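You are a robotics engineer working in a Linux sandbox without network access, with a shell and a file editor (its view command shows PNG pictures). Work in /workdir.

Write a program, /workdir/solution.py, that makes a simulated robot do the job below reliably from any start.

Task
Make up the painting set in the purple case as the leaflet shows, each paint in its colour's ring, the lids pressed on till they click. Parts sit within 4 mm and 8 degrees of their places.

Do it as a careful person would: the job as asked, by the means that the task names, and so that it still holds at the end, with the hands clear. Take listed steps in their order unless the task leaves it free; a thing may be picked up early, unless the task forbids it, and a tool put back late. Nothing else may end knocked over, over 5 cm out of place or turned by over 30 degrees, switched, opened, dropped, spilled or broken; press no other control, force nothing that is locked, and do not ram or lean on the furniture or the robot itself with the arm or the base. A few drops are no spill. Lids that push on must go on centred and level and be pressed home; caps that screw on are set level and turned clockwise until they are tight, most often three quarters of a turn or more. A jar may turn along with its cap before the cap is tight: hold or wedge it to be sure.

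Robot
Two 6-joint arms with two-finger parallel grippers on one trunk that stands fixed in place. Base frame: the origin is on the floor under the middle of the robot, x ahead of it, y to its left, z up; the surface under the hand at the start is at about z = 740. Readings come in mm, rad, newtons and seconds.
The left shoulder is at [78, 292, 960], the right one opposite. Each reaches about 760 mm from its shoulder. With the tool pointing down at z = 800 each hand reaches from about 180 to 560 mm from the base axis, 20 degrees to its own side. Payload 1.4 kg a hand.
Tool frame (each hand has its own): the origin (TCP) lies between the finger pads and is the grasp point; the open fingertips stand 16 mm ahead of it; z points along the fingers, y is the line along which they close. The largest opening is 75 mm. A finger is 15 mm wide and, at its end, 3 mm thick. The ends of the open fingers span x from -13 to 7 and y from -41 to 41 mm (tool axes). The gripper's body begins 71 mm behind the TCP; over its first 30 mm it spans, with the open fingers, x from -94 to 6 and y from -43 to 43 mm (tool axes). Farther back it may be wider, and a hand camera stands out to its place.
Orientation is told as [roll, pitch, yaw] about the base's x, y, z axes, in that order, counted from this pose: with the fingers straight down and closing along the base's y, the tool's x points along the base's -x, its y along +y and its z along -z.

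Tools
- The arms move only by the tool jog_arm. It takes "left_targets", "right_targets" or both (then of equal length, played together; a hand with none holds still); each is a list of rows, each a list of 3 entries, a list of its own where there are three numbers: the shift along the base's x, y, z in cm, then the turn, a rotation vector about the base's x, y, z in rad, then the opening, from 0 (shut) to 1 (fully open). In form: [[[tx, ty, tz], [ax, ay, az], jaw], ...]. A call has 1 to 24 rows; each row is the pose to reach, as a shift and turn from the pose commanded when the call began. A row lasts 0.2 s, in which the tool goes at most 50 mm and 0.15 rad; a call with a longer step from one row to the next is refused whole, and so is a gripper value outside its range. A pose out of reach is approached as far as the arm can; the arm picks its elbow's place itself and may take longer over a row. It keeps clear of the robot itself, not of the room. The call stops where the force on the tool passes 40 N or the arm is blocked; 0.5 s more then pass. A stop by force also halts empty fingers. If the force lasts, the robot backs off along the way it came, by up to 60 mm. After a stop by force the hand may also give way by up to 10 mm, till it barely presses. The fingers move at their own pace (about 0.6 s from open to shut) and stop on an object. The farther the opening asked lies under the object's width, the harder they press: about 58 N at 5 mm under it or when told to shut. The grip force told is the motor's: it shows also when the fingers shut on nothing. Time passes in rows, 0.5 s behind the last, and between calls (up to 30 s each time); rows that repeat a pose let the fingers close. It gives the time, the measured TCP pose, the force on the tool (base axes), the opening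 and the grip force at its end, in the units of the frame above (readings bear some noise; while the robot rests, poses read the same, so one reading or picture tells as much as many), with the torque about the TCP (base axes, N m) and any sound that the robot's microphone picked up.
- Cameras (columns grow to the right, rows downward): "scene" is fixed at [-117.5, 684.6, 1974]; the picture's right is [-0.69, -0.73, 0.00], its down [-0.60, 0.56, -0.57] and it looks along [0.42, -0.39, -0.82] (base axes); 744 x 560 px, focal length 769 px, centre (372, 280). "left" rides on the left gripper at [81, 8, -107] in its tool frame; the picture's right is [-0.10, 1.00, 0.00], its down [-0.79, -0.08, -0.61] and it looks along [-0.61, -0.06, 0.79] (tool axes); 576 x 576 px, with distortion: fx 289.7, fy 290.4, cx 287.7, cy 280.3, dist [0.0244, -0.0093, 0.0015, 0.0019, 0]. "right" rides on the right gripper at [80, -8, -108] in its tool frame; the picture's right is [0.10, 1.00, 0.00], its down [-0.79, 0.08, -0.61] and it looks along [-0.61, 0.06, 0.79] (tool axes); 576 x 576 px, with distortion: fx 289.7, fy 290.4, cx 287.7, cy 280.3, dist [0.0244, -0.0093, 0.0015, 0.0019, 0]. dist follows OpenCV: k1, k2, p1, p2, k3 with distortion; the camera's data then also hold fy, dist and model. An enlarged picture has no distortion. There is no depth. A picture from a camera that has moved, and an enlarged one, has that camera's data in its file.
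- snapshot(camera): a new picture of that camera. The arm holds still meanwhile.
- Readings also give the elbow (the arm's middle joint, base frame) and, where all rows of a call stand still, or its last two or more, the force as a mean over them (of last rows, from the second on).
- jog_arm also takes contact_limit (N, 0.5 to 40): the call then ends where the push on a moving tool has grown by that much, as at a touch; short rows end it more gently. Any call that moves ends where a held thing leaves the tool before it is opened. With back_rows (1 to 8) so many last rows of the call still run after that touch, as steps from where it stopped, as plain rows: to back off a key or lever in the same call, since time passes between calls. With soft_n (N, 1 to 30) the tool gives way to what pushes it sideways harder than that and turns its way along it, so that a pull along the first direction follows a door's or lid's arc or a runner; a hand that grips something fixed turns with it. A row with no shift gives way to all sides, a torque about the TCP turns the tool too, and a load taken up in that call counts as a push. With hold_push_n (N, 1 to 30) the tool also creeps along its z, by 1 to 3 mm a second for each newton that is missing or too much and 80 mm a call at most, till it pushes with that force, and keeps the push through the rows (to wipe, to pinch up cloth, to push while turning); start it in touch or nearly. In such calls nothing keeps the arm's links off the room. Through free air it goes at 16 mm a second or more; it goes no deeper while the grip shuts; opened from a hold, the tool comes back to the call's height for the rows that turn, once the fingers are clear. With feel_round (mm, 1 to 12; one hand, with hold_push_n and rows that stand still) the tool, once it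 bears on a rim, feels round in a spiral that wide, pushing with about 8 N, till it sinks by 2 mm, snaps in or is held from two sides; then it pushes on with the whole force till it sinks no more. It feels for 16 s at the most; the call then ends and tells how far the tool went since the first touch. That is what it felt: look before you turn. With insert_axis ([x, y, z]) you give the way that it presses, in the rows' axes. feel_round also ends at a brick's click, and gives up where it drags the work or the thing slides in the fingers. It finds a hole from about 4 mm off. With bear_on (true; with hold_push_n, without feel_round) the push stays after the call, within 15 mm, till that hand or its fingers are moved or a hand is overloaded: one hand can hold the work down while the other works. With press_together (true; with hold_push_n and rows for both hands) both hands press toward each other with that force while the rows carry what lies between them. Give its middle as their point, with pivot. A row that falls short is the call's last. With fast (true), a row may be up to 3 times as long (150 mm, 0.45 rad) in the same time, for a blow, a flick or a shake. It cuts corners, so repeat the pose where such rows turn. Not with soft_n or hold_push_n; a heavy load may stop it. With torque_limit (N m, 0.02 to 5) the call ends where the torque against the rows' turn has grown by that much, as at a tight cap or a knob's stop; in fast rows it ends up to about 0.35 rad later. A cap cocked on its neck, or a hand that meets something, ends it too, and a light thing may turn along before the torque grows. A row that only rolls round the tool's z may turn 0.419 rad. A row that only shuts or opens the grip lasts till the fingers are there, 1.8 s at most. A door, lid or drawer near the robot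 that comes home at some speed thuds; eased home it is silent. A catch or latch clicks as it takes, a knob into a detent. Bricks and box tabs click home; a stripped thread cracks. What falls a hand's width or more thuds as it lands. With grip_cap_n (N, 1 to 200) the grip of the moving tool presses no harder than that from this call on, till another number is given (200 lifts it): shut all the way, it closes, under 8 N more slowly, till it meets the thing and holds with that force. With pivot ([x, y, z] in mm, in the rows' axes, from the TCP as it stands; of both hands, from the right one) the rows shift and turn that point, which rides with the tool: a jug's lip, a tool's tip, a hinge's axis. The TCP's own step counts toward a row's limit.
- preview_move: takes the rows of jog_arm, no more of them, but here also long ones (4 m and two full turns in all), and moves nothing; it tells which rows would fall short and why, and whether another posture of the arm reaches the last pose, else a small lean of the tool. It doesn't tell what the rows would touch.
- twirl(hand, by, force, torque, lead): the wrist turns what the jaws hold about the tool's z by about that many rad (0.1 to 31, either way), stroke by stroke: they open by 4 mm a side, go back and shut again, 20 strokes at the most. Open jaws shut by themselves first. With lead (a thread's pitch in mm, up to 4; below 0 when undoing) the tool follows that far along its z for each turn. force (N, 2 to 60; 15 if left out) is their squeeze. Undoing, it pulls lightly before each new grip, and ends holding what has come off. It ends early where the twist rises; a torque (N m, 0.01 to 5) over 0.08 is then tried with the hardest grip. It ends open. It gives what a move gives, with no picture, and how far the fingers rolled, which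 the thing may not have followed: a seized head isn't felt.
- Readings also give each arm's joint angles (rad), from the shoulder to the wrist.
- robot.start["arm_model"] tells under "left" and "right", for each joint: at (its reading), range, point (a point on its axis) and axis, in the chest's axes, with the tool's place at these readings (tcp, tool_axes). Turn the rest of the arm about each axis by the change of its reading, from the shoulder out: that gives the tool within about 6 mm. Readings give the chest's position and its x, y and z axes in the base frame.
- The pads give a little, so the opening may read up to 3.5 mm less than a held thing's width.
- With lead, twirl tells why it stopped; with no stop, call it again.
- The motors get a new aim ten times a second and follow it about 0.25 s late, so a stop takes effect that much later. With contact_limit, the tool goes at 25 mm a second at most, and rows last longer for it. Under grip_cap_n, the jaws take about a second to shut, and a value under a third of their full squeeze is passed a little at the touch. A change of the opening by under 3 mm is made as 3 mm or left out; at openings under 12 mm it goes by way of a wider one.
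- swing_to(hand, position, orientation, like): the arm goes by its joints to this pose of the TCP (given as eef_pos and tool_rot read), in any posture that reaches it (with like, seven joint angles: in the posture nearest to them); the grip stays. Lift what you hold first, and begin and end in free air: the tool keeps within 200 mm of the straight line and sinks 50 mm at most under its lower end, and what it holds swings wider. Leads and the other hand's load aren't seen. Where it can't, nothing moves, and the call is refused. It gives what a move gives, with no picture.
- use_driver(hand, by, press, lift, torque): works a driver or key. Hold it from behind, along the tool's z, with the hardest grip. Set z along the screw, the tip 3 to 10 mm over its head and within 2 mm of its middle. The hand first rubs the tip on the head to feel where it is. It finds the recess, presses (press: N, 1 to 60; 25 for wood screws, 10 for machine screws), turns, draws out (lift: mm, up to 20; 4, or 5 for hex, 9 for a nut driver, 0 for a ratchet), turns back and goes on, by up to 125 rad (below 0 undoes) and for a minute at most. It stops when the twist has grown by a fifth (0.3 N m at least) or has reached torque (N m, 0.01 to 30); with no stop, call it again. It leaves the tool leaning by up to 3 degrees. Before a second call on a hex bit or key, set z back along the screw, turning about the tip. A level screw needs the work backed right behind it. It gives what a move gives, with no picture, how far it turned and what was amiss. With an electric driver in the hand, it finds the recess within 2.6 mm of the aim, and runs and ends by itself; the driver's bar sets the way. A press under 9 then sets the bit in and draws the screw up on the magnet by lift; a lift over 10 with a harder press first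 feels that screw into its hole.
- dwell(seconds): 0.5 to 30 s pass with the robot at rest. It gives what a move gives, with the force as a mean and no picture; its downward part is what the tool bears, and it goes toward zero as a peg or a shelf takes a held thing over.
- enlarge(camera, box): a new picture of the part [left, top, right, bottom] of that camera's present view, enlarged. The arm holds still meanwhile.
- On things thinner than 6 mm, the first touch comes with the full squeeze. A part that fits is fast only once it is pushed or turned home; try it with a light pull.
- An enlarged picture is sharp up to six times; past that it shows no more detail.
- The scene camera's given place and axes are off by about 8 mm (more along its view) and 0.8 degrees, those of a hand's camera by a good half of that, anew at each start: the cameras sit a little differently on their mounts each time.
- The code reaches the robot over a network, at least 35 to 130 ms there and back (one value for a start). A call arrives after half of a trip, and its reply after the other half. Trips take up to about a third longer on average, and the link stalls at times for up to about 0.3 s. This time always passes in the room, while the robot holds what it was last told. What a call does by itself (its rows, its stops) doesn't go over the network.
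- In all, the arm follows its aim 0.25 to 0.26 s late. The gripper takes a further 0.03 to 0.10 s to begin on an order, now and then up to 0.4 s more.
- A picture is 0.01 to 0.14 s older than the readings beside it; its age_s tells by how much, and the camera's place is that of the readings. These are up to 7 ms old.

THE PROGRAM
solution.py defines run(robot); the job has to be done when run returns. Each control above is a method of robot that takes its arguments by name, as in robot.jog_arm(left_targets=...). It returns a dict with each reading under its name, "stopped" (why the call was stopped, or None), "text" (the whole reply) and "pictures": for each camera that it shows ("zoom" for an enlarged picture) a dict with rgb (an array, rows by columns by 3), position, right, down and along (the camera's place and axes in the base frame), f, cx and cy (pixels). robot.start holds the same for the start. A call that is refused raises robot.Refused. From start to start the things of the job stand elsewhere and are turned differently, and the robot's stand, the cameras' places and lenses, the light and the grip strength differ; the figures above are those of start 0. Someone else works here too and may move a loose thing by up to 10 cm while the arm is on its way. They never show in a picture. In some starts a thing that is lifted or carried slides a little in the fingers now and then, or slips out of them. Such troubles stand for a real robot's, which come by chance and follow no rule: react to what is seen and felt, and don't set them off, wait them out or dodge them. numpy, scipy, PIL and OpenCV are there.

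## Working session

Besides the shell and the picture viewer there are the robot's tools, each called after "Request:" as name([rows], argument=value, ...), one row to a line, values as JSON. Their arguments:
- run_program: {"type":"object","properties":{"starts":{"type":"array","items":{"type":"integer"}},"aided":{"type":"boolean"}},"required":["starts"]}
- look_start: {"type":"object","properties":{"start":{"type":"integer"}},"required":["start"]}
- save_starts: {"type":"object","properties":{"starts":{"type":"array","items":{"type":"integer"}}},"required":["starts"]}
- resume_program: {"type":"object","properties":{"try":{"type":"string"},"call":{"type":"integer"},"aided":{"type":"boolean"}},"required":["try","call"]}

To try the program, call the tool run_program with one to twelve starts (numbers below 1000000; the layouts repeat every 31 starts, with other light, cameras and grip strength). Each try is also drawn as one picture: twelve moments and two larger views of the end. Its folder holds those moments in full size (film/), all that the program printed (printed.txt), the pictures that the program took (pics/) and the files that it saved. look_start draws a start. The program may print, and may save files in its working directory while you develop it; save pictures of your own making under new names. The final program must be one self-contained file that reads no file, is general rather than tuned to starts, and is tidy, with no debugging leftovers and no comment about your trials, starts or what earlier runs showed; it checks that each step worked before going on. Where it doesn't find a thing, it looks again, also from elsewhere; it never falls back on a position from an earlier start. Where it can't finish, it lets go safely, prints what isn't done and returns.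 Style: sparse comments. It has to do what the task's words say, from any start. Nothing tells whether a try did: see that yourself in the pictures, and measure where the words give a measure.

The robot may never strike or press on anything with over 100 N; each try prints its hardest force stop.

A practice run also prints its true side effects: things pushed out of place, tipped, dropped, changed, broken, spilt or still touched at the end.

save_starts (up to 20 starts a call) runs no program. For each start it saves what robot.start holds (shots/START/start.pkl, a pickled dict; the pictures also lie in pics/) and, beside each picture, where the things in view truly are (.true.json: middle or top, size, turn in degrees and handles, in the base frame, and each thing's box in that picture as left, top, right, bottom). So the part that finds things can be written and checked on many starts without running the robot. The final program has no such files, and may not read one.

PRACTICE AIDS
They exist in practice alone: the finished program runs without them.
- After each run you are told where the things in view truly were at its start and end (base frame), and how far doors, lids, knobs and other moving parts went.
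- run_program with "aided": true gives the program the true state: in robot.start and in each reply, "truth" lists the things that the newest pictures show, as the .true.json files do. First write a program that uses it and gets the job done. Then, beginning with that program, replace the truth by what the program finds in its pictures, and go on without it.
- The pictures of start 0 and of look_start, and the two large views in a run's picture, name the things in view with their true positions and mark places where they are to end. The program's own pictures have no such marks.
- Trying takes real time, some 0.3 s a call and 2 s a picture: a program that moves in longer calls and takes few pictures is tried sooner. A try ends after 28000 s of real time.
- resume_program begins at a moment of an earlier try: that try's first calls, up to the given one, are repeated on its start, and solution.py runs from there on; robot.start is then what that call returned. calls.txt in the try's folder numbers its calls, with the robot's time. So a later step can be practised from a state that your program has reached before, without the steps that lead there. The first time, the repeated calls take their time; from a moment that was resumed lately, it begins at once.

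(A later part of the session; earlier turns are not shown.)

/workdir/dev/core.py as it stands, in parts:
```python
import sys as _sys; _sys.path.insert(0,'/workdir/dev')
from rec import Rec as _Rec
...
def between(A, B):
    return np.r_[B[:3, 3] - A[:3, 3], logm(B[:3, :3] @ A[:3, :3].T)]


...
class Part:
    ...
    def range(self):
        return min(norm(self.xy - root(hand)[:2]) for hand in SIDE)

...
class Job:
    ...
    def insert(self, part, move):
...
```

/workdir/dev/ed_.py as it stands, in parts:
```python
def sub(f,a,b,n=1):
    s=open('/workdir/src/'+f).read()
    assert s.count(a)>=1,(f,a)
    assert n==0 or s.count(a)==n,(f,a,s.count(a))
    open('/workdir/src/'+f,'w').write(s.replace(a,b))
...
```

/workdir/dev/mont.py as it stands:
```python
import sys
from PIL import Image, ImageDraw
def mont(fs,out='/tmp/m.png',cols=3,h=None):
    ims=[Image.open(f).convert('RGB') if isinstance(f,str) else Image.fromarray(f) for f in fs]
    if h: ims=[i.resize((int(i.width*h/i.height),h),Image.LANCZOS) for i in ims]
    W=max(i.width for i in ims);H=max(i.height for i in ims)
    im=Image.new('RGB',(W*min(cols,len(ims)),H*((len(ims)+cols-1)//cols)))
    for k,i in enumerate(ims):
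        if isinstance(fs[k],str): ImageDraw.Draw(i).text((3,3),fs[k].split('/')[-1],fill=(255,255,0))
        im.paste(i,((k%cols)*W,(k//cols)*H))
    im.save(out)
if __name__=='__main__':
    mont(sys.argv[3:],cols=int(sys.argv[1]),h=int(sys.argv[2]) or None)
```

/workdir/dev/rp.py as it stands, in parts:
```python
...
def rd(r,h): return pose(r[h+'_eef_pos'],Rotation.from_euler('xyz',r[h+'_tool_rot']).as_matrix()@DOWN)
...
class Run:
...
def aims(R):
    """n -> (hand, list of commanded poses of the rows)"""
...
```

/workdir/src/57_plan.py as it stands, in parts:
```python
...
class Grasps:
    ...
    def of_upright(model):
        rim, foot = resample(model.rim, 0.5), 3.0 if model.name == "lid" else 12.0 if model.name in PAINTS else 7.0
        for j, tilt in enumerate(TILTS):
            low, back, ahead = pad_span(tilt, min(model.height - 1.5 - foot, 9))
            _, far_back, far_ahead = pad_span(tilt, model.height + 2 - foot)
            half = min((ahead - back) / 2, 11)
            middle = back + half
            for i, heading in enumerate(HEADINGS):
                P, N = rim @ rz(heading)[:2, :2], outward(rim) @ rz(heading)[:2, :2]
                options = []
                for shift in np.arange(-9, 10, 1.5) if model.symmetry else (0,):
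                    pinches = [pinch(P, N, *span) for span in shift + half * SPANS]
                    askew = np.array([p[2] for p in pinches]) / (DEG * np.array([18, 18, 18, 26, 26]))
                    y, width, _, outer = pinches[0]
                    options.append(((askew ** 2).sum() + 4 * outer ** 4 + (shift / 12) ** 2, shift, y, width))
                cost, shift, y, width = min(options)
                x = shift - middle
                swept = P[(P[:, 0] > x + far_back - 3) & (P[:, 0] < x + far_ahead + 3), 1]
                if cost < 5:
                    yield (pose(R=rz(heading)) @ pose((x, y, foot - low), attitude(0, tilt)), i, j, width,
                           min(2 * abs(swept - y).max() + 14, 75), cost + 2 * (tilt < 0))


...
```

View /workdir/runs/040_start24/film.png

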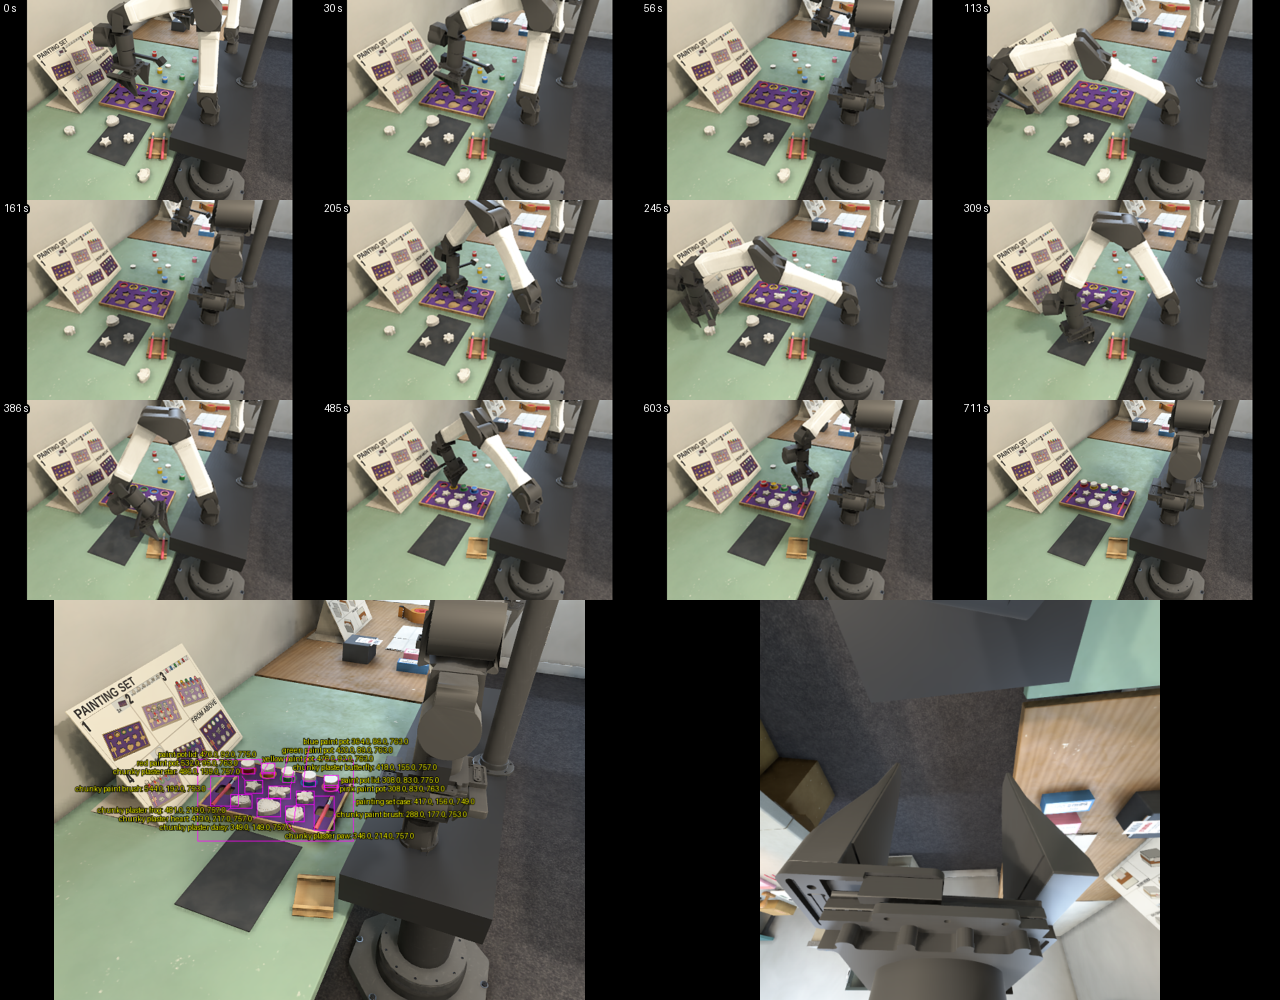

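```bash
cd /workdir; ls runs/040_start24/pics | tail -6; cat > dev/endv.py <<'E'
"""endv.py PREFIX: each run's last hand picture, cut to the case"""
import sys,glob,json,cv2,numpy as np; sys.path.insert(0,'/workdir/dev')
from mont import mont
ims=[]
for d in sorted(glob.glob('/workdir/runs/'+sys.argv[1]+'*')):
    f=sorted(glob.glob(d+'/pics/*zoom*.png'),key=lambda f:int(f.split('/')[-1].split('_')[0]))[-1]
    im=cv2.imread(f)[...,::-1].copy(); r,g,b=np.moveaxis(im.astype(float)+3,-1,0)
    m=cv2.morphologyEx(((b>1.5*g)&(r>1.15*g)&(b>r)).astype(np.uint8),cv2.MORPH_CLOSE,np.ones((9,9)))
    n,lab,st,_=cv2.connectedComponentsWithStats(m); x,y,w,h=st[1+st[1:,4].argmax(),:4]
    s=max(w,h)//2+22; cx,cy=x+w//2,y+h//2
    im=cv2.resize(cv2.getRectSubPix(im,(int(2*s),int(2*s)),(float(cx),float(cy))),(480,480),interpolation=cv2.INTER_CUBIC)
    im=(255*(im/255.)**0.8).astype(np.uint8)
    cv2.putText(im,d.split('/')[-1],(4,18),0,.6,(255,255,0),2); ims.append(im)
mont(ims,cols=4)
E
python3 dev/endv.py 040
```

```text
379_zoom.json
379_zoom.png
383_zoom.json
383_zoom.png
386_zoom.json
386_zoom.png
```

View /tmp/m.png

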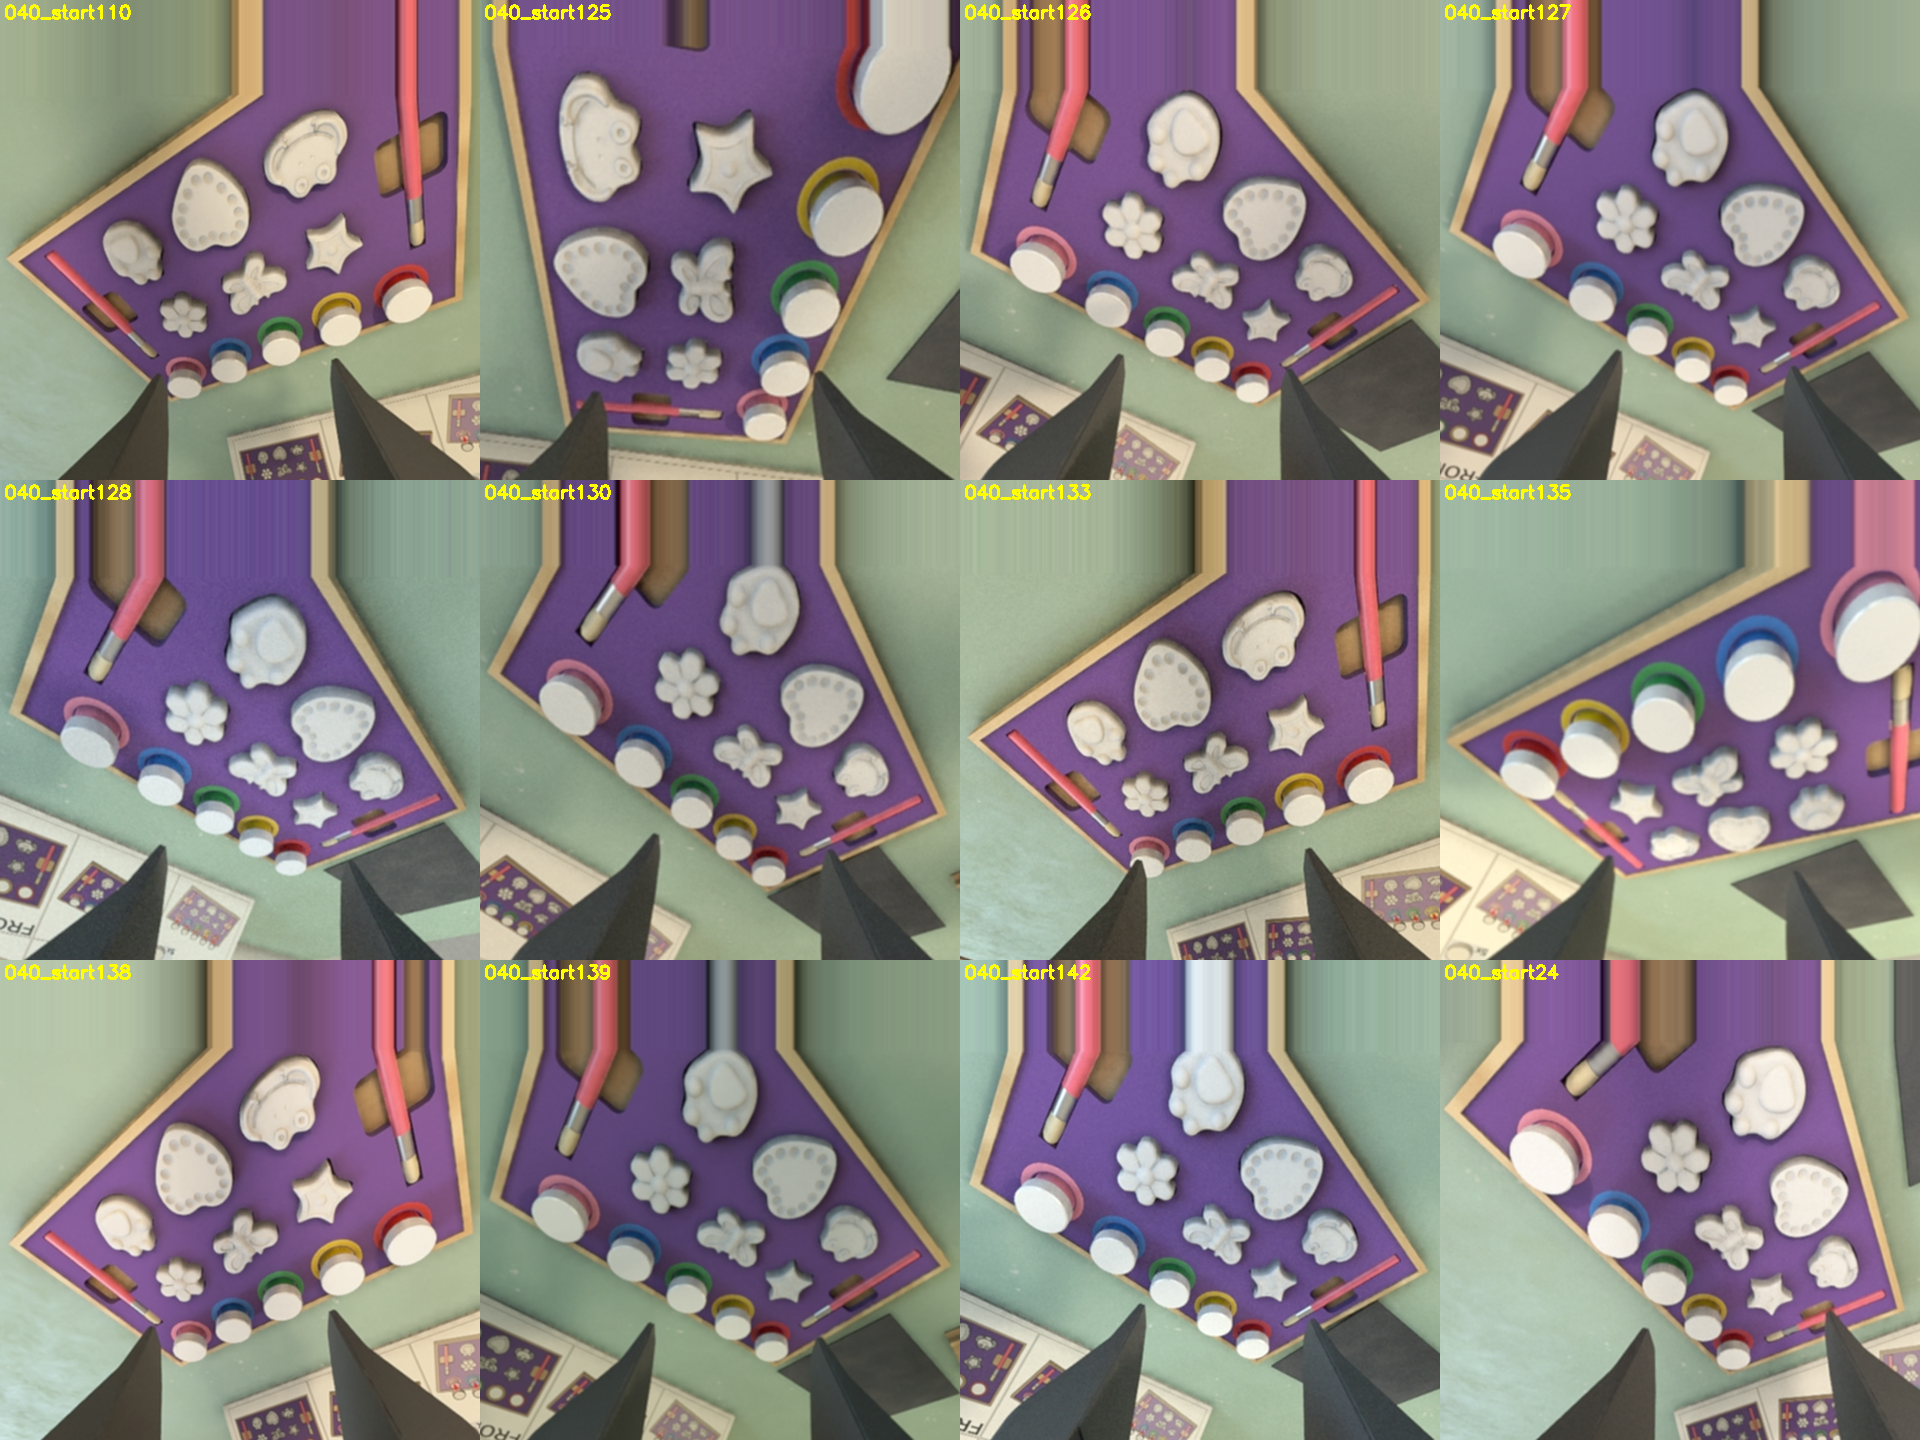

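```bash
cd /workdir; python3 - <<'E'
import sys; sys.path.insert(0,'dev')
from rp import *
for r,n in (('040_start133',267),('040_start138',343),('040_start139',259),('040_start142',309)):
    R=Run(r); A=aims(R)
    for k in range(n-3,n+3):
        l=R.L[k]; rr=l['r']
        if l['call']=='enlarge': continue
        h='right'
        print(r,k,l['call'],len(A[k][1]) if k in A else '',rr[h+'_eef_pos'],rr[h+'_force'],rr[h+'_opening'],rr['stopped'],'snap' in rr['text'], (A[k][1][-1][:3,3] if k in A else ''))
        if rr['stopped']: print(np.array([between(rd(R.L[k-1]['r'],h),T)*[1,1,1,57,57,57] for T in A[k][1]]))
E
grep -n -B8 -A8 "fingers missed" runs/040_start128/notes.txt | cut -c1-170;  grep -n -B8 -A12 "SETBACK paw stop" runs/040_start125/notes.txt | cut -c1-170;  grep -n -B6 -A6 "SETBACK heart stop" runs/040_start110/notes.txt | cut -c1-170
```

```text
040_start133 265 jog_arm 21 [553.6, 124.1, 791.9] [-4.6, -3.8, 1.4] 34.1 None False [548.6 123.3 780.1]
040_start133 266 jog_arm 16 [553.6, 123.8, 791.9] [-9.7, -7.9, 0.9] 33.8 stopped in row 11 (right hand): the arm was blocked; the commanded pose is now the measured one True [548.6 123.3 780.1]
[[  -5.    -0.8  -11.8   -0.1    1.4    0.2]
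 [  -5.    -0.8  -11.8   -0.1    1.4    0.2]
 [ -22.3  -15.1  -41.4   -3.7    5.8    0.4]
 [ -39.6  -29.4  -71.    -7.2   10.2    0.5]
 [ -59.2  -45.9  -96.   -10.8   14.6    0.6]
 [ -78.9  -62.3 -120.9  -14.3   19.     0.7]
 [ -96.6  -77.2 -137.9  -17.2   22.7    0.7]
 [-114.3  -92.2 -154.8  -20.2   26.4    0.7]
 [-136.3 -110.8 -171.7  -23.7   30.8    0.7]
 [-136.3 -110.8 -171.7  -23.7   30.8    0.7]
 [-107.6  -86.6 -146.3  -19.    24.9    0.7]
 [ -78.9  -62.3 -120.9  -14.3   19.     0.7]
 [ -56.2  -43.3  -91.3  -10.2   13.9    0.6]
 [ -33.5  -24.3  -61.8   -6.1    8.7    0.5]
 [ -19.3  -12.6  -36.8   -3.1    5.1    0.4]
 [  -5.    -0.8  -11.8   -0.1    1.4    0.2]]
040_start133 267 swing_to 1 [554.5, 123.4, 791.1] [-0.7, -0.6, -0.3] 33.8 None False [553.6 123.8 791.9]
040_start133 268 jog_arm 6 [553.5, 121.8, 823.3] [1.5, 1.6, -0.6] 41.8 None False [554.7 123.2 831. ]
040_start138 341 jog_arm 21 [554.4, 132.3, 800.7] [-9.6, -9.3, 3.0] 34.2 None False [552.3 128.6 788.8]
040_start138 342 jog_arm 16 [554.4, 132.6, 799.5] [-10.3, -9.8, 1.6] 33.8 stopped in row 12 (right hand): the arm was blocked; the commanded pose is now the measured one True [552.3 128.6 788.8]
[[  -2.1   -3.7  -11.9   -0.8    1.4   -0.1]
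 [  -2.1   -3.7  -11.9   -0.8    1.4   -0.1]
 [ -19.5  -18.6  -43.1   -4.6    5.9    0.1]
 [ -37.   -33.5  -74.2   -8.5   10.3    0.3]
 [ -57.1  -50.8 -100.4  -12.3   14.9    0.4]
 [ -77.2  -68.1 -126.6  -16.1   19.4    0.5]
 [ -95.5  -83.8 -144.2  -19.2   23.2    0.6]
 [-113.7  -99.6 -161.9  -22.4   26.9    0.7]
 [-136.5 -119.3 -179.2  -26.2   31.5    0.7]
 [-136.5 -119.3 -179.2  -26.2   31.5    0.7]
 [-106.8  -93.7 -152.9  -21.1   25.4    0.6]
 [ -77.2  -68.1 -126.6  -16.1   19.4    0.5]
 [ -54.   -48.1  -95.5  -11.6   14.1    0.4]
 [ -30.7  -28.1  -64.5   -7.2    8.8    0.2]
 [ -16.4  -15.9  -38.2   -4.     5.1    0.1]
 [  -2.1   -3.7  -11.9   -0.8    1.4   -0.1]]
040_start138 343 swing_to 1 [555.4, 132.7, 800.6] [-2.9, -3.4, 1.0] 33.8 None False [554.4 132.6 799.5]
040_start138 344 jog_arm 6 [555.1, 132.2, 834.6] [3.0, 2.5, -1.3] 42.1 None False [555.6 132.1 840.5]
040_start139 257 jog_arm 21 [512.0, 146.6, 792.1] [-3.7, -3.3, 1.2] 33.8 None False [508.2 144.3 781.2]
040_start139 258 jog_arm 16 [511.1, 146.9, 790.8] [-5.3, -7.1, 1.0] 33.5 stopped in row 12 (right hand): the arm was blocked; the commanded pose is now the measured one True [508.2 144.3 781.2]
[[  -3.8   -2.3  -10.9   -0.5    1.6   -0. ]
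 [  -3.8   -2.3  -10.9   -0.5    1.6   -0. ]
 [ -20.2  -17.5  -39.5   -4.3    5.7    0.3]
 [ -36.5  -32.8  -68.1   -8.1    9.8    0.7]
 [ -55.   -50.4  -92.1  -11.9   14.     1. ]
 [ -73.4  -68.  -116.2  -15.7   18.2    1.2]
 [ -90.   -83.9 -132.4  -18.8   21.7    1.4]
 [-106.6  -99.9 -148.6  -21.9   25.2    1.5]
 [-127.1 -119.7 -164.7  -25.6   29.5    1.6]
 [-127.1 -119.7 -164.7  -25.6   29.5    1.6]
 [-100.3  -93.9 -140.4  -20.6   23.8    1.4]
 [ -73.4  -68.  -116.2  -15.7   18.2    1.2]
 [ -52.1  -47.7  -87.7  -11.2   13.3    0.9]
 [ -30.7  -27.4  -59.2   -6.8    8.5    0.6]
 [ -17.3  -14.8  -35.1   -3.6    5.     0.3]
 [  -3.8   -2.3  -10.9   -0.5    1.6   -0. ]]
040_start139 259 swing_to 1 [511.1, 147.9, 793.8] [2.8, 3.2, -0.6] 33.5 None False [511.1 146.9 790.8]
040_start139 260 jog_arm 6 [510.7, 146.5, 827.5] [-0.3, -1.0, -1.0] 41.6 None False [511.3 147.4 833.7]
040_start142 307 jog_arm 21 [531.8, 132.1, 789.1] [-7.8, -7.6, 2.9] 33.8 None False [528.5 130.5 778.8]
040_start142 308 jog_arm 16 [531.0, 132.4, 787.9] [-6.8, -7.4, 0.3] 33.5 stopped in row 12 (right hand): the arm was blocked; the commanded pose is now the measured one True [528.5 130.5 778.8]
[[  -3.3   -1.6  -10.3   -0.6    1.3    0.1]
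 [  -3.3   -1.6  -10.3   -0.6    1.3    0.1]
 [ -18.8  -15.8  -37.4   -4.1    5.1    0.1]
 [ -34.2  -30.   -64.5   -7.6    9.     0.1]
 [ -51.6  -46.   -87.5  -11.2   12.8    0.1]
 [ -69.   -61.9 -110.6  -14.7   16.6    0.1]
 [ -84.6  -76.3 -126.5  -17.6   19.8    0.1]
 [-100.2  -90.6 -142.4  -20.6   23.     0. ]
 [-119.6 -108.3 -158.6  -24.1   26.9    0. ]
 [-119.6 -108.3 -158.6  -24.1   26.9    0. ]
 [ -94.3  -85.1 -134.6  -19.4   21.8    0. ]
 [ -69.   -61.9 -110.6  -14.7   16.6    0.1]
 [ -48.9  -43.5  -83.3  -10.6   12.2    0.1]
 [ -28.7  -25.   -56.    -6.5    7.7    0.1]
 [ -16.   -13.3  -33.1   -3.5    4.5    0.1]
 [  -3.3   -1.6  -10.3   -0.6    1.3    0.1]]
040_start142 309 swing_to 1 [532.0, 131.1, 788.7] [2.5, 2.1, 1.8] 33.5 None False [531.  132.4 787.9]
040_start142 310 jog_arm 6 [532.1, 132.4, 823.7] [4.6, 3.6, -1.4] 41.5 None False [532.2 130.9 828.6]
29-[49] gripped 39.80 41.42 22.50
30-[50] in hand [-0.9  0.   1.5] [ 1.2  0.4 -0.5] 0.60 0.49 4
31-[50] REGRIP butterfly 3.80
32-[53] confirm butterfly [ 1.  -0.6  0.6] [ 0.6 -0.4 -0. ] 0.73 0.51 1.00
33-[53] around [ 4.2 -2.7  1.6] -4.46 [ 0.1 -0.7  0.1] miss [ 3.2 -2.1  1. ] [0.3 1.3 1. ]
34-[55] confirm butterfly [-1.  -0.3  0.1] [ 0.6 -0.1 -0.6] 0.70 0.50 1.00
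35-[55] around [-2.2  0.1  0.9] 1.24 [ 0.1 -0.4 -0.7] miss [-1.2  0.3  0.8] [ 2.8 -0.3  1.8]
36-[56] gripped 34.70 41.42 22.70
37:[56] SETBACK butterfly the fingers missed it
38-[60] closer butterfly [738.9 423.9 738.5] 0.79 ('butterfly', np.float64(0.8839702353088289))
39-[60] scan left lost []
40-[60] PLAN butterfly [735.8 423.4] left 49.00 butterfly 12.66
41-[62] lying butterfly [ 1.5 -1.8 -0.1] 740.13 0.88 0.87 1.00
42-[63] lying butterfly [-0.1 -0.   0. ] 740.14 0.91 0.90 1.00
43-[63] PLAN butterfly [737.2 421.5] left 49.00 butterfly 12.79
44-[65] confirm butterfly [ 0.6  0.2 -0.3] [ 0.4 -0.5 -0.7] 0.79 0.58 1.00
45-[65] around [ 0.5 -0.3 -5.2] -0.51 [ 0.1 -0.2 -0.6] miss [ 0.1 -0.7 -4.9] [1.2 0.8 5.5]
80-[114] confirm paw [0.3 0.1 0.3] [ 0.1 -3.7 -0.4] 0.83 0.69 1.00
81-[114] around [ 1.3  0.  -1.3] -1.25 [-0.1 -0.2 -0.4] miss [ 1.  -0.  -1.6] [0.4 0.8 1.1]
82-[115] gripped 42.30 46.33 21.80
83-[116] in hand [-0.6  0.4  0.9] [-0.5 -3.2 -0.9] 0.85 0.65 2
84-[116] sides [inf 1.3]
85-[117] STOP hest position: [-0.1, 0.1, 960.3]
86-chest axes: [[1.0, 0.0, 0.0], [0.0, 1.0, 0.0], [0.0, 0.0, 1.0]]
87-stopped in row 4 (left hand): the held thing left the tool; the commanded pose is now the measured one
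88:[118] SETBACK paw stopped in row 4 (left hand): 
89-[123] closer paw [380.9 445.1 736. ] 0.91 ('paw', np.float64(0.9226012307176688))
90-[123] scan left lost []
91-[123] PLAN paw [380.3 444.5] left 34.00 paw 2.75
92-[125] SETBACK paw it is not where it was
93-[128] case left 668 0.86 0.95
94-[128] seated frog [-1.1 -1.  -0.2] [ 0.1  0.5 -0.7] 0.94 1.00 0.99
95-[128] seated heart [-1.1 -1.9 -0.4] [ 0.9 -0.5  0.2] 0.98 1.00 0.99
96-[131] closer paw [387.  535.  735.7] 0.87 ('paw', np.float64(0.9317095317111436))
97-[131] scan left lost []
98-[131] PLAN paw [386.5 534.1] left 34.00 paw 5.85
99-[134] lying paw [-0.5 -2.2  2.5] 739.27 0.85 0.86 1.00
100-[135] lying paw [ 0.  -0.1 -0. ] 739.27 0.87 0.88 1.00
69-[89] gripped 50.70 51.99 21.80
70-[90] in hand [-0.7 -0.4 -0.1] [ 0.2  0.5 -0.5] 0.85 0.64 3
71-[90] sides [0.1 1.9]
72-[91] STOP est position: [-0.1, 0.0, 959.9]
73-chest axes: [[1.0, 0.0, 0.0], [0.0, 1.0, 0.0], [0.0, 0.0, 1.0]]
74-stopped in row 11 (left hand): the held thing left the tool; the commanded pose is now the measured one
75:[92] SETBACK heart stopped in row 11 (left hand):
76-[96] closer heart [658.3 332.3 738.5] 0.78 ('heart', np.float64(0.9602503375702032))
77-[96] scan left lost []
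78-[96] PLAN paw [374.7 595.3] left 0.00 paw 0.03
79-[98] lying paw [ 0.8  0.7 -0.1] 739.90 0.92 0.92 1.00
80-[99] lying paw [-0.  0. -0.] 739.88 0.92 0.92 1.00
81-[99] PLAN paw [375.5 595.9] left 0.00 paw 0.03
```

```bash
cd /workdir; grep -h "DRAG\|does not follow" runs/03[5-9]*/notes.txt runs/040*/notes.txt | cut -c1-150 | awk '{print $3}' | sort | uniq -c; grep -l "does not follow" runs/03*/notes.txt runs/04*/notes.txt; grep -h "REGRIP" runs/03[7-9]*/notes.txt runs/040*/notes.txt | awk '{print $3}' | sort | uniq -c; cd dev; python3 - <<'E'
from ed_ import *
sub('57_plan.py','cost + 2 * (tilt < 0))','max(cost, 3 * cost - 4) + 2 * (tilt < 0))')
E
cd ..; python3 dev/build.py; cp /tmp/q_new_a.txt /tmp/q_old_a.txt; cp /tmp/q_new_b.txt /tmp/q_old_b.txt; (python3 dev/q1.py $(seq 0 15) > /tmp/q_new_a.txt &  python3 dev/q1.py $(seq 16 30) > /tmp/q_new_b.txt; wait); diff <(cat /tmp/q_old_?.txt | cut -d' ' -f1,4-) <(cat /tmp/q_new_?.txt| cut -d' ' -f1,4-); cat /tmp/q_new_?.txt
```

```text
      3 blue
      6 butterfly
      3 lid
     15 red
     15 star
      1 blue
      7 butterfly
      4 daisy
      6 frog
      7 heart
      3 paw
      1 pink
      1 star
      1 yellow
5c5
< 4 
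---
> 4 butt:l49(15)tl19
0 L 13 star:l54(3)Dl45 blue:l57(3)Dl45
1 L 1 pink:r0(9)tl27
2 L 0 
3 L 0 
4 L 1 butt:l49(15)tl19
5 L 3 butt:r60(7)Dr49 red:r69(9)Dr55tl19
6 L 0 
7 L 3 hear:l34(11)tl19 red:r63(5)Dr52tl34
8 L 1 
9 L 1 
10 L 1 
11 L 1 
12 L 1 
13 L 2 red:r54(8)Dr49tl0
14 L 0 
15 L 0 
16 L 12 butt:r40(13)tr19
17 L 2 star:l57(3)Dl45 pink:r60(4)Dr45
18 L 0 
19 L 1 butt:l19(10)tr10
20 L 1 butt:l34(11)tl0
21 L 1 
22 L 1 
23 L 2 
24 L 1 butt:l24(16)tl0
25 L 1 hear:l34(11)tl0
26 L 1 
27 L 0 
28 L 1 
29 L 1 brus:l0(10)tl0
30 L 1 
```

```bash
cd /workdir; cut -c1-200 src/15_shapes.py | head -32; cat src/20_view.py src/30_case.py
```

```text
# Outlines about their middles, as x y pairs in tenths of a millimetre.
POCKETS = {
    "star": """-4 234 -13 230 -20 223 -60 154 -87 125 -123 106 -206 88 -222 77 -224 72 -224 63 -215 45 -165 -11
        -146 -46 -140 -85 -146 -169 -142 -184 -135 -191 -131 -192 -121 -191 -37 -159 2 -153 41 -160 109 -191
        124 -194 134 -193 142 -187 147 -168 139 -88 144 -49 165 -9 221 55 224 64 223 74 217 82 208 86 130
        103 90 123 62 151 18 224 6 232""",
    "butterfly": """233 187 221 196 198 206 168 210 153 210 120 200 67 172 27 175 17 173 6 164 -16 130 -24 124 -33 120
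        -43 120 -47 122 -71 147 -80 152 -90 154 -100 152 -124 135 -129 133 -198 141 -238 133 -263 117 -278
        97 -287 74 -290 49 -288 35 -274 -3 -242 -41 -208 -62 -156 -78 -152 -81 -150 -85 -151 -90 -179 -126
        -184 -140 -186 -154 -184 -174 -178 -193 -169 -206 -152 -224 -140 -232 -121 -239 -96 -240 -81 -236
        -41 -217 3 -169 16 -160 34 -152 64 -152 112 -165 152 -167 181 -161 210 -142 226 -117 231 -103 229
        -68 225 -59 212 -43 186 -29 179 -23 179 -18 182 -14 211 6 234 32 239 41 259 87 263 132 262 141 250
        169""",
    "daisy": """116 197 88 208 63 209 54 206 7 177 -3 176 -54 207 -64 208 -89 207 -103 204 -121 194 -132 185 -145
        169 -153 146 -150 96 -152 87 -160 81 -196 65 -215 48 -223 30 -228 16 -228 -14 -221 -38 -206 -58 -198
        -64 -157 -83 -154 -86 -151 -96 -153 -146 -151 -155 -137 -182 -118 -198 -90 -209 -60 -209 -46 -204 -9
        -179 1 -176 10 -180 52 -207 86 -209 96 -207 119 -197 144 -172 154 -144 150 -89 157 -83 198 -64 216
        -47 227 -19 228 11 227 21 220 40 211 51 196 64 159 80 152 87 150 96 151 151 149 161 139 178 125 192""",
    "frog": """261 8 252 31 244 44 179 106 139 181 132 188 116 199 82 209 58 208 48 205 4 181 -5 178 -15 177 -48
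        188 -70 199 -104 204 -119 200 -127 195 -156 167 -161 159 -174 111 -183 93 -239 43 -248 32 -261 4
        -264 -35 -256 -69 -236 -104 -208 -132 -174 -154 -124 -175 -94 -181 -15 -187 50 -183 104 -174 156
        -157 196 -136 231 -108 248 -83 259 -61 264 -36 264 -11""",
    "heart": """-82 270 -116 262 -157 243 -192 215 -218 185 -241 146 -256 104 -264 65 -265 15 -256 -45 -239 -97 -212
        -156 -183 -203 -150 -240 -113 -274 -81 -289 -42 -293 16 -278 87 -240 156 -191 216 -138 250 -95 275
        -46 289 8 291 62 286 97 273 135 248 166 228 181 171 201 81 206 2 257 -42 269""",
    "paw": """-64 251 -81 241 -91 230 -109 184 -128 148 -194 95 -201 88 -214 61 -218 46 -221 12 -216 -28 -206 -77
        -191 -119 -170 -153 -136 -189 -115 -204 -75 -224 -46 -232 8 -236 53 -230 91 -217 124 -195 141 -177
        170 -130 184 -104 218 -5 221 30 218 50 213 64 205 76 158 135 134 200 126 212 105 226 86 231 61 232
        27 222 18 222 -6 240 -15 245 -54 252""",
}


def given_pose(picture):
    u, _, vt = np.linalg.svd(np.array([picture["right"], picture["down"], picture["along"]]).T)
    return pose(picture["position"], u @ vt)


class View:
    """An undistorted picture. Camera poses are given apart from it, as frame-from-camera."""

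    def __init__(self, picture, name=None, white=(5.44, 5.42, 5.34)):
        self.name, self.rgb, self.given = name, picture["rgb"], given_pose(picture)
        self.f = picture["f"]
        self.centre = np.array([picture["cx"], picture["cy"]]) - 0.5
        self.size = np.array(self.rgb.shape[1::-1])
        self.smooth = cv2.GaussianBlur(self.rgb.astype(np.float32), (0, 0), 0.8)
        self.log = np.log(self.smooth + 10)
        self.hidden = np.zeros(self.rgb.shape[:2], np.uint8)
        self.white = white_of(self.log[::4, ::4], white)
        self.light = self.white.mean()

    def about(self, cam, P, radius):
        """A copy whose white has the tint of the light round a point."""
        view = copy.copy(self)
        u = self.project(cam, P + vec(*np.mgrid[-1:1:70j, -1:1:70j], 0) * radius)
        view.white = self.light + chroma(white_of(sample(self.log, u)[self.shows(u)], self.white))
        return view

    def project(self, cam, P):
        v = (np.asarray(P) - cam[:3, 3]) @ cam[:3, :3]
        return self.f * v[..., :2] / np.maximum(v[..., 2:], 1e-3) + self.centre

    def rays(self, cam, u):
        u = np.asarray(u, float)
        return np.concatenate([(u - self.centre) / self.f, np.ones(u.shape[:-1] + (1,))], -1) @ cam[:3, :3].T

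    def ground(self, cam, u, z):
        d = self.rays(cam, u)
        return cam[:3, 3] + d * (z - cam[2, 3]) / np.minimum(d[..., 2:], -1e-3)

    def plan_view(self, cam, z, low, high, step):
        """The log colours on a level grid (rows along y), where they show, and the grid's points."""
        X, Y = np.meshgrid(np.arange(low[0], high[0], step), np.arange(low[1], high[1], step))
        P = vec(X, Y, z)
        u = self.project(cam, P)
        return sample(self.log, u), self.shows(u), P

    def shows(self, u, margin=2):
        ok = ((u > margin) & (u < self.size - 1 - margin)).all(-1)
        i = np.where(ok[..., None], u, 0).astype(int)
        return ok & (self.hidden[i[..., 1], i[..., 0]] == 0)

    def hide(self, u, grow=0, mask=None):
        mask = self.hidden if mask is None else mask
        hull = cv2.convexHull(np.clip(u, -9000, 9000).round().astype(np.int32))
        cv2.fillConvexPoly(mask, hull, 1)
        if grow:
            cv2.polylines(mask, [hull], True, 1, int(2 * grow) + 1)

    def slopes(self, cam, P, n):
        """How far points move along the picture normals n per unit of their own shift."""
        v = (P - cam[:3, 3]) @ cam[:3, :3]
        g = np.c_[n, -(n * v[:, :2]).sum(1) / v[:, 2]] * self.f / v[:, 2:]
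        return g @ cam[:3, :3].T

    def normals(self, cam, P, along, across):
        u = self.project(cam, P)
        t = unit(self.project(cam, P + 0.1 * along) - u)
        n = np.c_[t[:, 1], -t[:, 0]]
        side = ((self.project(cam, P + 0.1 * across) - u) * n).sum(1)
        return u, n * np.where(side < 0, -1, 1)[:, None]


def sample(image, u):
    u = np.clip(u, -1e4, 1e4).astype(np.float32)
    return cv2.remap(image, u[..., 0], u[..., 1], cv2.INTER_LINEAR, borderMode=cv2.BORDER_REPLICATE)


def peak(g, k):
    i = np.arange(len(k))
    k = np.clip(k, 1, g.shape[1] - 2)
    a, b, c = g[i, k - 1], g[i, k], g[i, k + 1]
    return k + np.clip(0.5 * (a - c) / np.minimum(a - 2 * b + c, -1e-9), -1, 1)


def scan(view, u, n, reach, measure):
    """Along each normal, the place where a measure of the log colour rises most.

    Gives its offset in pixels, its strength and the log colours before and behind it."""
    s = np.arange(-reach - 3, reach + 3.1, 0.5)
    line, beside = u[:, None] + s[None, :, None] * n[:, None], 1.3 * n[:, None, ::-1] * [1, -1]
    values = sum(sample(view.smooth, line + k * beside) for k in (-1, 0, 1)) / 3
    logs = np.log(values + 10)
    level = measure(logs)
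    step = (level[:, 6:] - level[:, :-6])[:, 3:-3]
    k = (step * (1 - 0.35 * (s[6:-6] / reach) ** 2)).argmax(1)
    i = np.arange(len(k))
    sharp = norm(values[:, 2:] - values[:, :-2])
    near = abs(np.arange(sharp.shape[1]) - (k + 5)[:, None]) <= 3
    at = peak(sharp, (sharp * near).argmax(1))
    return s[0] + 0.5 * (at + 1), step[i, k], logs[i, k], logs[i, k + 12]


def ridges(view, u, n, reach, most=4):
    """Along each normal, the offsets of the sharpest changes of colour, with weights from 0 to 1."""
    s = np.arange(-reach - 1, reach + 1.1, 0.5)
    line, beside = u[:, None] + s[None, :, None] * n[:, None], 1.3 * n[:, None, ::-1] * [1, -1]
    values = sum(sample(view.smooth, line + k * beside) for k in (-1, 0, 1)) / 3
    sharp = norm(values[:, 2:] - values[:, :-2])
    tops = np.pad((sharp[:, 1:-1] > sharp[:, 2:]) & (sharp[:, 1:-1] >= sharp[:, :-2]), ((0, 0), (1, 1))) * sharp
    order = np.argsort(-tops, 1)[:, :most]
    strength = np.take_along_axis(tops, order, 1)
    offsets = s[0] + 0.5 * (vec(*[peak(sharp, k) for k in order.T]) + 1)
    return offsets, strength ** 2 / (strength ** 2 + 6 ** 2)


def chroma(logs):
    return logs - logs.mean(-1, keepdims=True)


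def greenness(logs):
    return logs[..., 1] - (logs[..., 0] + logs[..., 2]) / 2


def table_green(logs):
    return (abs(greenness(logs) - 0.18) < 0.09) & (logs[..., 1] > logs[..., 0])


def white_of(logs, otherwise):
    """The log colour that white has in the light which falls on the table."""
    table = logs[table_green(logs) & (logs.mean(-1) > 4.3)]
    if len(table) < 1200:
        return np.array(otherwise)
    return np.percentile(table.mean(1), 65) + 0.28 + np.median(chroma(table), 0) + [0.07, -0.11, 0.04]


def purpleness(logs):
    return np.minimum(logs[..., 0], logs[..., 2]) - logs[..., 1]


def robust_step(J, r, prior, pull, scale):
    """One reweighted least-squares step for J x = r, with a prior that pulls toward x = pull."""
    w = 1 / (1 + (r / (4 * scale)) ** 2)
    for _ in range(5):
        H = J.T @ (J * w[:, None]) / scale ** 2
        x = np.linalg.solve(H + prior, J.T @ (w * r) / scale ** 2 + prior @ pull)
        w = 1 / (1 + ((r - J @ x) / (1.5 * scale)) ** 2) ** 2
    return x, H, r - J @ x


def stiffness(mm, deg):
    return np.diag(1 / np.r_[np.broadcast_to(mm, 3), np.broadcast_to(deg, 3) * DEG] ** 2)


# The case in its own frame: x along the row of rings, y toward it, z from the table.
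FLOOR, FOAM, RING, RIM = 8.0, 16.0, 16.3, 17.6
FIGURES = {"star": (-68, 3), "butterfly": (0, 3), "daisy": (68, 3),
           "frog": (-68, -61), "heart": (0, -61), "paw": (68, -61)}
PAINTS = {"red": (-112, 68), "yellow": (-56, 68), "green": (0, 68), "blue": (56, 68), "pink": (112, 68)}
SLOTS = {"slot 1": (-128, -28), "slot 2": (128, -28)}
COLOURS = {"red": (205, 50, 45), "yellow": (225, 185, 40), "green": (60, 155, 75), "blue": (60, 125, 195),
           "pink": (235, 130, 155), "wood": (170, 130, 75), "foam": (100, 55, 125), "handle": (210, 65, 85), "white": (200, 200, 200)}
TINT = {k: chroma(np.log(np.add(c, 10.0))) for k, c in COLOURS.items()}


def slot_outline():
    a = np.linspace(0, np.pi / 2, 5)
    quarter = np.r_[np.c_[15 + 6 * np.cos(a), 11 + 6 * np.sin(a)], [[5.75, 17], [5.75, 63.7]]]
    half = np.r_[quarter, quarter[::-1] * [-1, 1]]
    return np.r_[half, -half]


class CaseModel:
    GRID = 0.25

    def __init__(self):
        self.holes = {k: outline(POCKETS[k]) + c for k, c in FIGURES.items()}
        self.holes.update({k: slot_outline() + c for k, c in SLOTS.items()})
        self.holes.update({k: circle(15.7) + c for k, c in PAINTS.items()})
        cut = np.zeros((int(216 / self.GRID), int(328 / self.GRID)), np.uint8)
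        for P in self.holes.values():
            cv2.fillPoly(cut, [np.round(self.cell(P) * 16).astype(np.int32)], 1, shift=4)
        self.inside = cv2.distanceTransform(cut, cv2.DIST_L2, 5) * self.GRID
        self.lips = {k: (resample(P, 2.5), outward(resample(P, 2.5))) for k, P in self.holes.items()}

    def cell(self, P):
        return (P[..., :2] + [164, 108]) / self.GRID - 0.5

    def depth_in_hole(self, P):
        return sample(self.inside, self.cell(P).reshape(-1, P.shape[-2], 2)).reshape(P.shape[:-1])

    def purple(self, P, eye):
        """Whether the foam is what shows at the points P of its top, seen from eye."""
        below = P + (P - eye) * (FOAM - FLOOR) / (eye[2] - FOAM)
        ok = (abs(P[..., :2]) < [154, 98]).all(-1)
        ok &= (self.depth_in_hole(P) == 0) | (self.depth_in_hole(below) == 0)
        for c in PAINTS.values():
            ok &= abs(norm(P[..., :2] - c) - 19) > 3
        return ok

    def edges(self, eye, filled):
        """The foam's borders that show from eye: points, directions into the foam, colours beyond."""
        parts = [(lifted(circle(22, 40) + c, RING), circle(1, 40), k) for k, c in PAINTS.items()]
        for axis, half, length in ((0, 154, 98), (1, 98, 154)):
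            for sign in (-1, 1):
                P = np.zeros((length // 2, 2))
                P[:, axis], P[:, 1 - axis] = sign * half, np.linspace(4 - length, length - 4, len(P))
                N = np.zeros_like(P)
                N[:, axis] = -sign
                parts.append((lifted(P, RIM if eye[axis] * sign > half else FOAM), N, "wood"))
        for name, (P, N) in self.lips.items():
            if name in filled or name in PAINTS:
                continue
            far = ((P - eye[:2]) * N).sum(1) > 0
            z = np.where(far, FLOOR, FOAM)
            other = lifted(P, z) + (lifted(P, z) - eye) * ((FOAM + FLOOR - 2 * z) / (z - eye[2]))[:, None]
            ok = self.depth_in_hole(other - lifted(N, 0)) > 1
            parts.append((lifted(P, z)[ok], N[ok], "wood"))
        return (np.concatenate([p[0] for p in parts]), lifted(np.concatenate([p[1] for p in parts]), 0),
                np.concatenate([np.tile(TINT[p[2]], (len(p[0]), 1)) for p in parts]))


CASE = CaseModel()


def align_case_roughly(view, cam, prior):
    """Brings the camera's pose in the case's frame near by matching blurred maps of purple."""
    seen = np.clip((purpleness(view.log) - 0.12) / 0.16, 0, 1).astype(np.float32)
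    first = cam
    X, Y = np.meshgrid(np.arange(-210, 211, 3.0), np.arange(-156, 157, 3.0))
    P = np.stack([X, Y, np.full_like(X, FOAM)], -1)
    for blur in (7, 7, 7, 4, 4, 4, 4, 2.5, 2.5, 2.5, 1.5, 1.5):
        u = view.project(cam, P)
        ok = view.shows(u).astype(np.float32)
        if ok.sum() < 300:
            break
        cover = cv2.GaussianBlur(ok, (0, 0), blur) + 1e-3
        have, want = [cv2.GaussianBlur(m * ok, (0, 0), blur) / cover
                      for m in (sample(seen, u), CASE.purple(P, cam[:3, 3]).astype(np.float32))]
        gy, gx = np.gradient((have + want) / 2, 3.0)
        use = (ok > 0) & (cover > 0.5)
        d = P[use] - cam[:3, 3]
        g = np.c_[gx[use], gy[use], -(gx[use] * d[:, 0] + gy[use] * d[:, 1]) / d[:, 2]]
        x = robust_step(np.c_[g, np.cross(d, g)], (have - want)[use], prior * blur ** 2,
                        between(cam, first), 0.2)[0]
        cam = nudged(cam, x)
    return cam


def align_case(view, cam, prior, filled=(), reaches=(9, 6, 4, 3), start=None):
    """Fits the camera's pose in the case's frame to the foam's borders.

    Gives the pose, its information matrix, and the count and share of the border points that agree."""
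    first, H, good, share = cam, np.zeros((6, 6)), 0, 0.0
    cam = cam if start is None else start
    for reach in reaches:
        P, N, beyond = CASE.edges(cam[:3, 3], filled)
        u, n = view.normals(cam, P, np.cross(UP, N), N)
        shown = view.shows(u) & view.shows(u + 3 * n) & view.shows(u - 3 * n)
        if shown.sum() < 20:
            return cam, H, 0, 0.0
        P, u, n, beyond = P[shown], u[shown], n[shown], beyond[shown]
        change = unit(TINT["foam"] - beyond)
        offset, strength, before, behind = scan(view, u, n, reach, lambda c: (c * change[:, None]).sum(2))
        ok = (strength > 0.1) & (purpleness(behind) > 0.08)
        ok &= (unit(chroma(before)) * unit(beyond)).sum(1) > 0.3
        if ok.sum() < 20:
            return cam, H, 0, 0.0
        g = view.slopes(cam, P[ok], n[ok])
        x, H, r = robust_step(-np.c_[g, np.cross(P[ok] - cam[:3, 3], g)], offset[ok], prior,
                              between(cam, first), max(0.6, reach / 5))
        cam = nudged(cam, x)
        good = int((abs(r) < 1).sum())
        share = good / shown.sum()
    return cam, H / 4, good, share


def find_case(view, cam):
    """Searches the whole table; gives the case's pose or None."""
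    logs, shown, P = view.plan_view(cam, TABLE + FOAM, (0, -700), (1000, 700), 5.0)
    seen = np.where(shown, np.where(purpleness(logs) > 0.2, 1, -1), 0).astype(np.float32)
    grid = vec(*np.meshgrid(np.arange(-210, 211, 5.0), np.arange(-210, 211, 5.0)), FOAM)
    guesses = []
    for yaw in np.arange(0, 360, 6) * DEG:
        Q = grid @ rz(yaw)
        template = np.where(CASE.purple(Q, np.array([0, 0, 1e6])), 1, -0.3 * (abs(Q[..., :2]) < [180, 124]).all(-1))
        score = cv2.filter2D(seen, -1, template.astype(np.float32), borderType=cv2.BORDER_CONSTANT)
        guesses.append((score.max(), *P.reshape(-1, 3)[score.argmax(), :2], yaw))
    best, most = None, 0
    for _, x, y, yaw in sorted(guesses, reverse=True)[:2]:
        for case in (flat(x, y, yaw), flat(x, y, yaw + np.pi)):
            eye = align_case_roughly(view, inv(case) @ cam, stiffness(40, 3))
            eye, _, good, share = align_case(view, eye, stiffness(15, 1), reaches=(4, 3, 2))
            if good > max(most, 100) and share > 0.35:
                middle = view.ground(cam, view.project(eye, np.array([[0, 0, FOAM], [100, 0, FOAM]])), TABLE + FOAM)
                best, most = flat(*middle[0, :2], np.arctan2(*(middle[1] - middle[0])[1::-1])), good
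    return best
```

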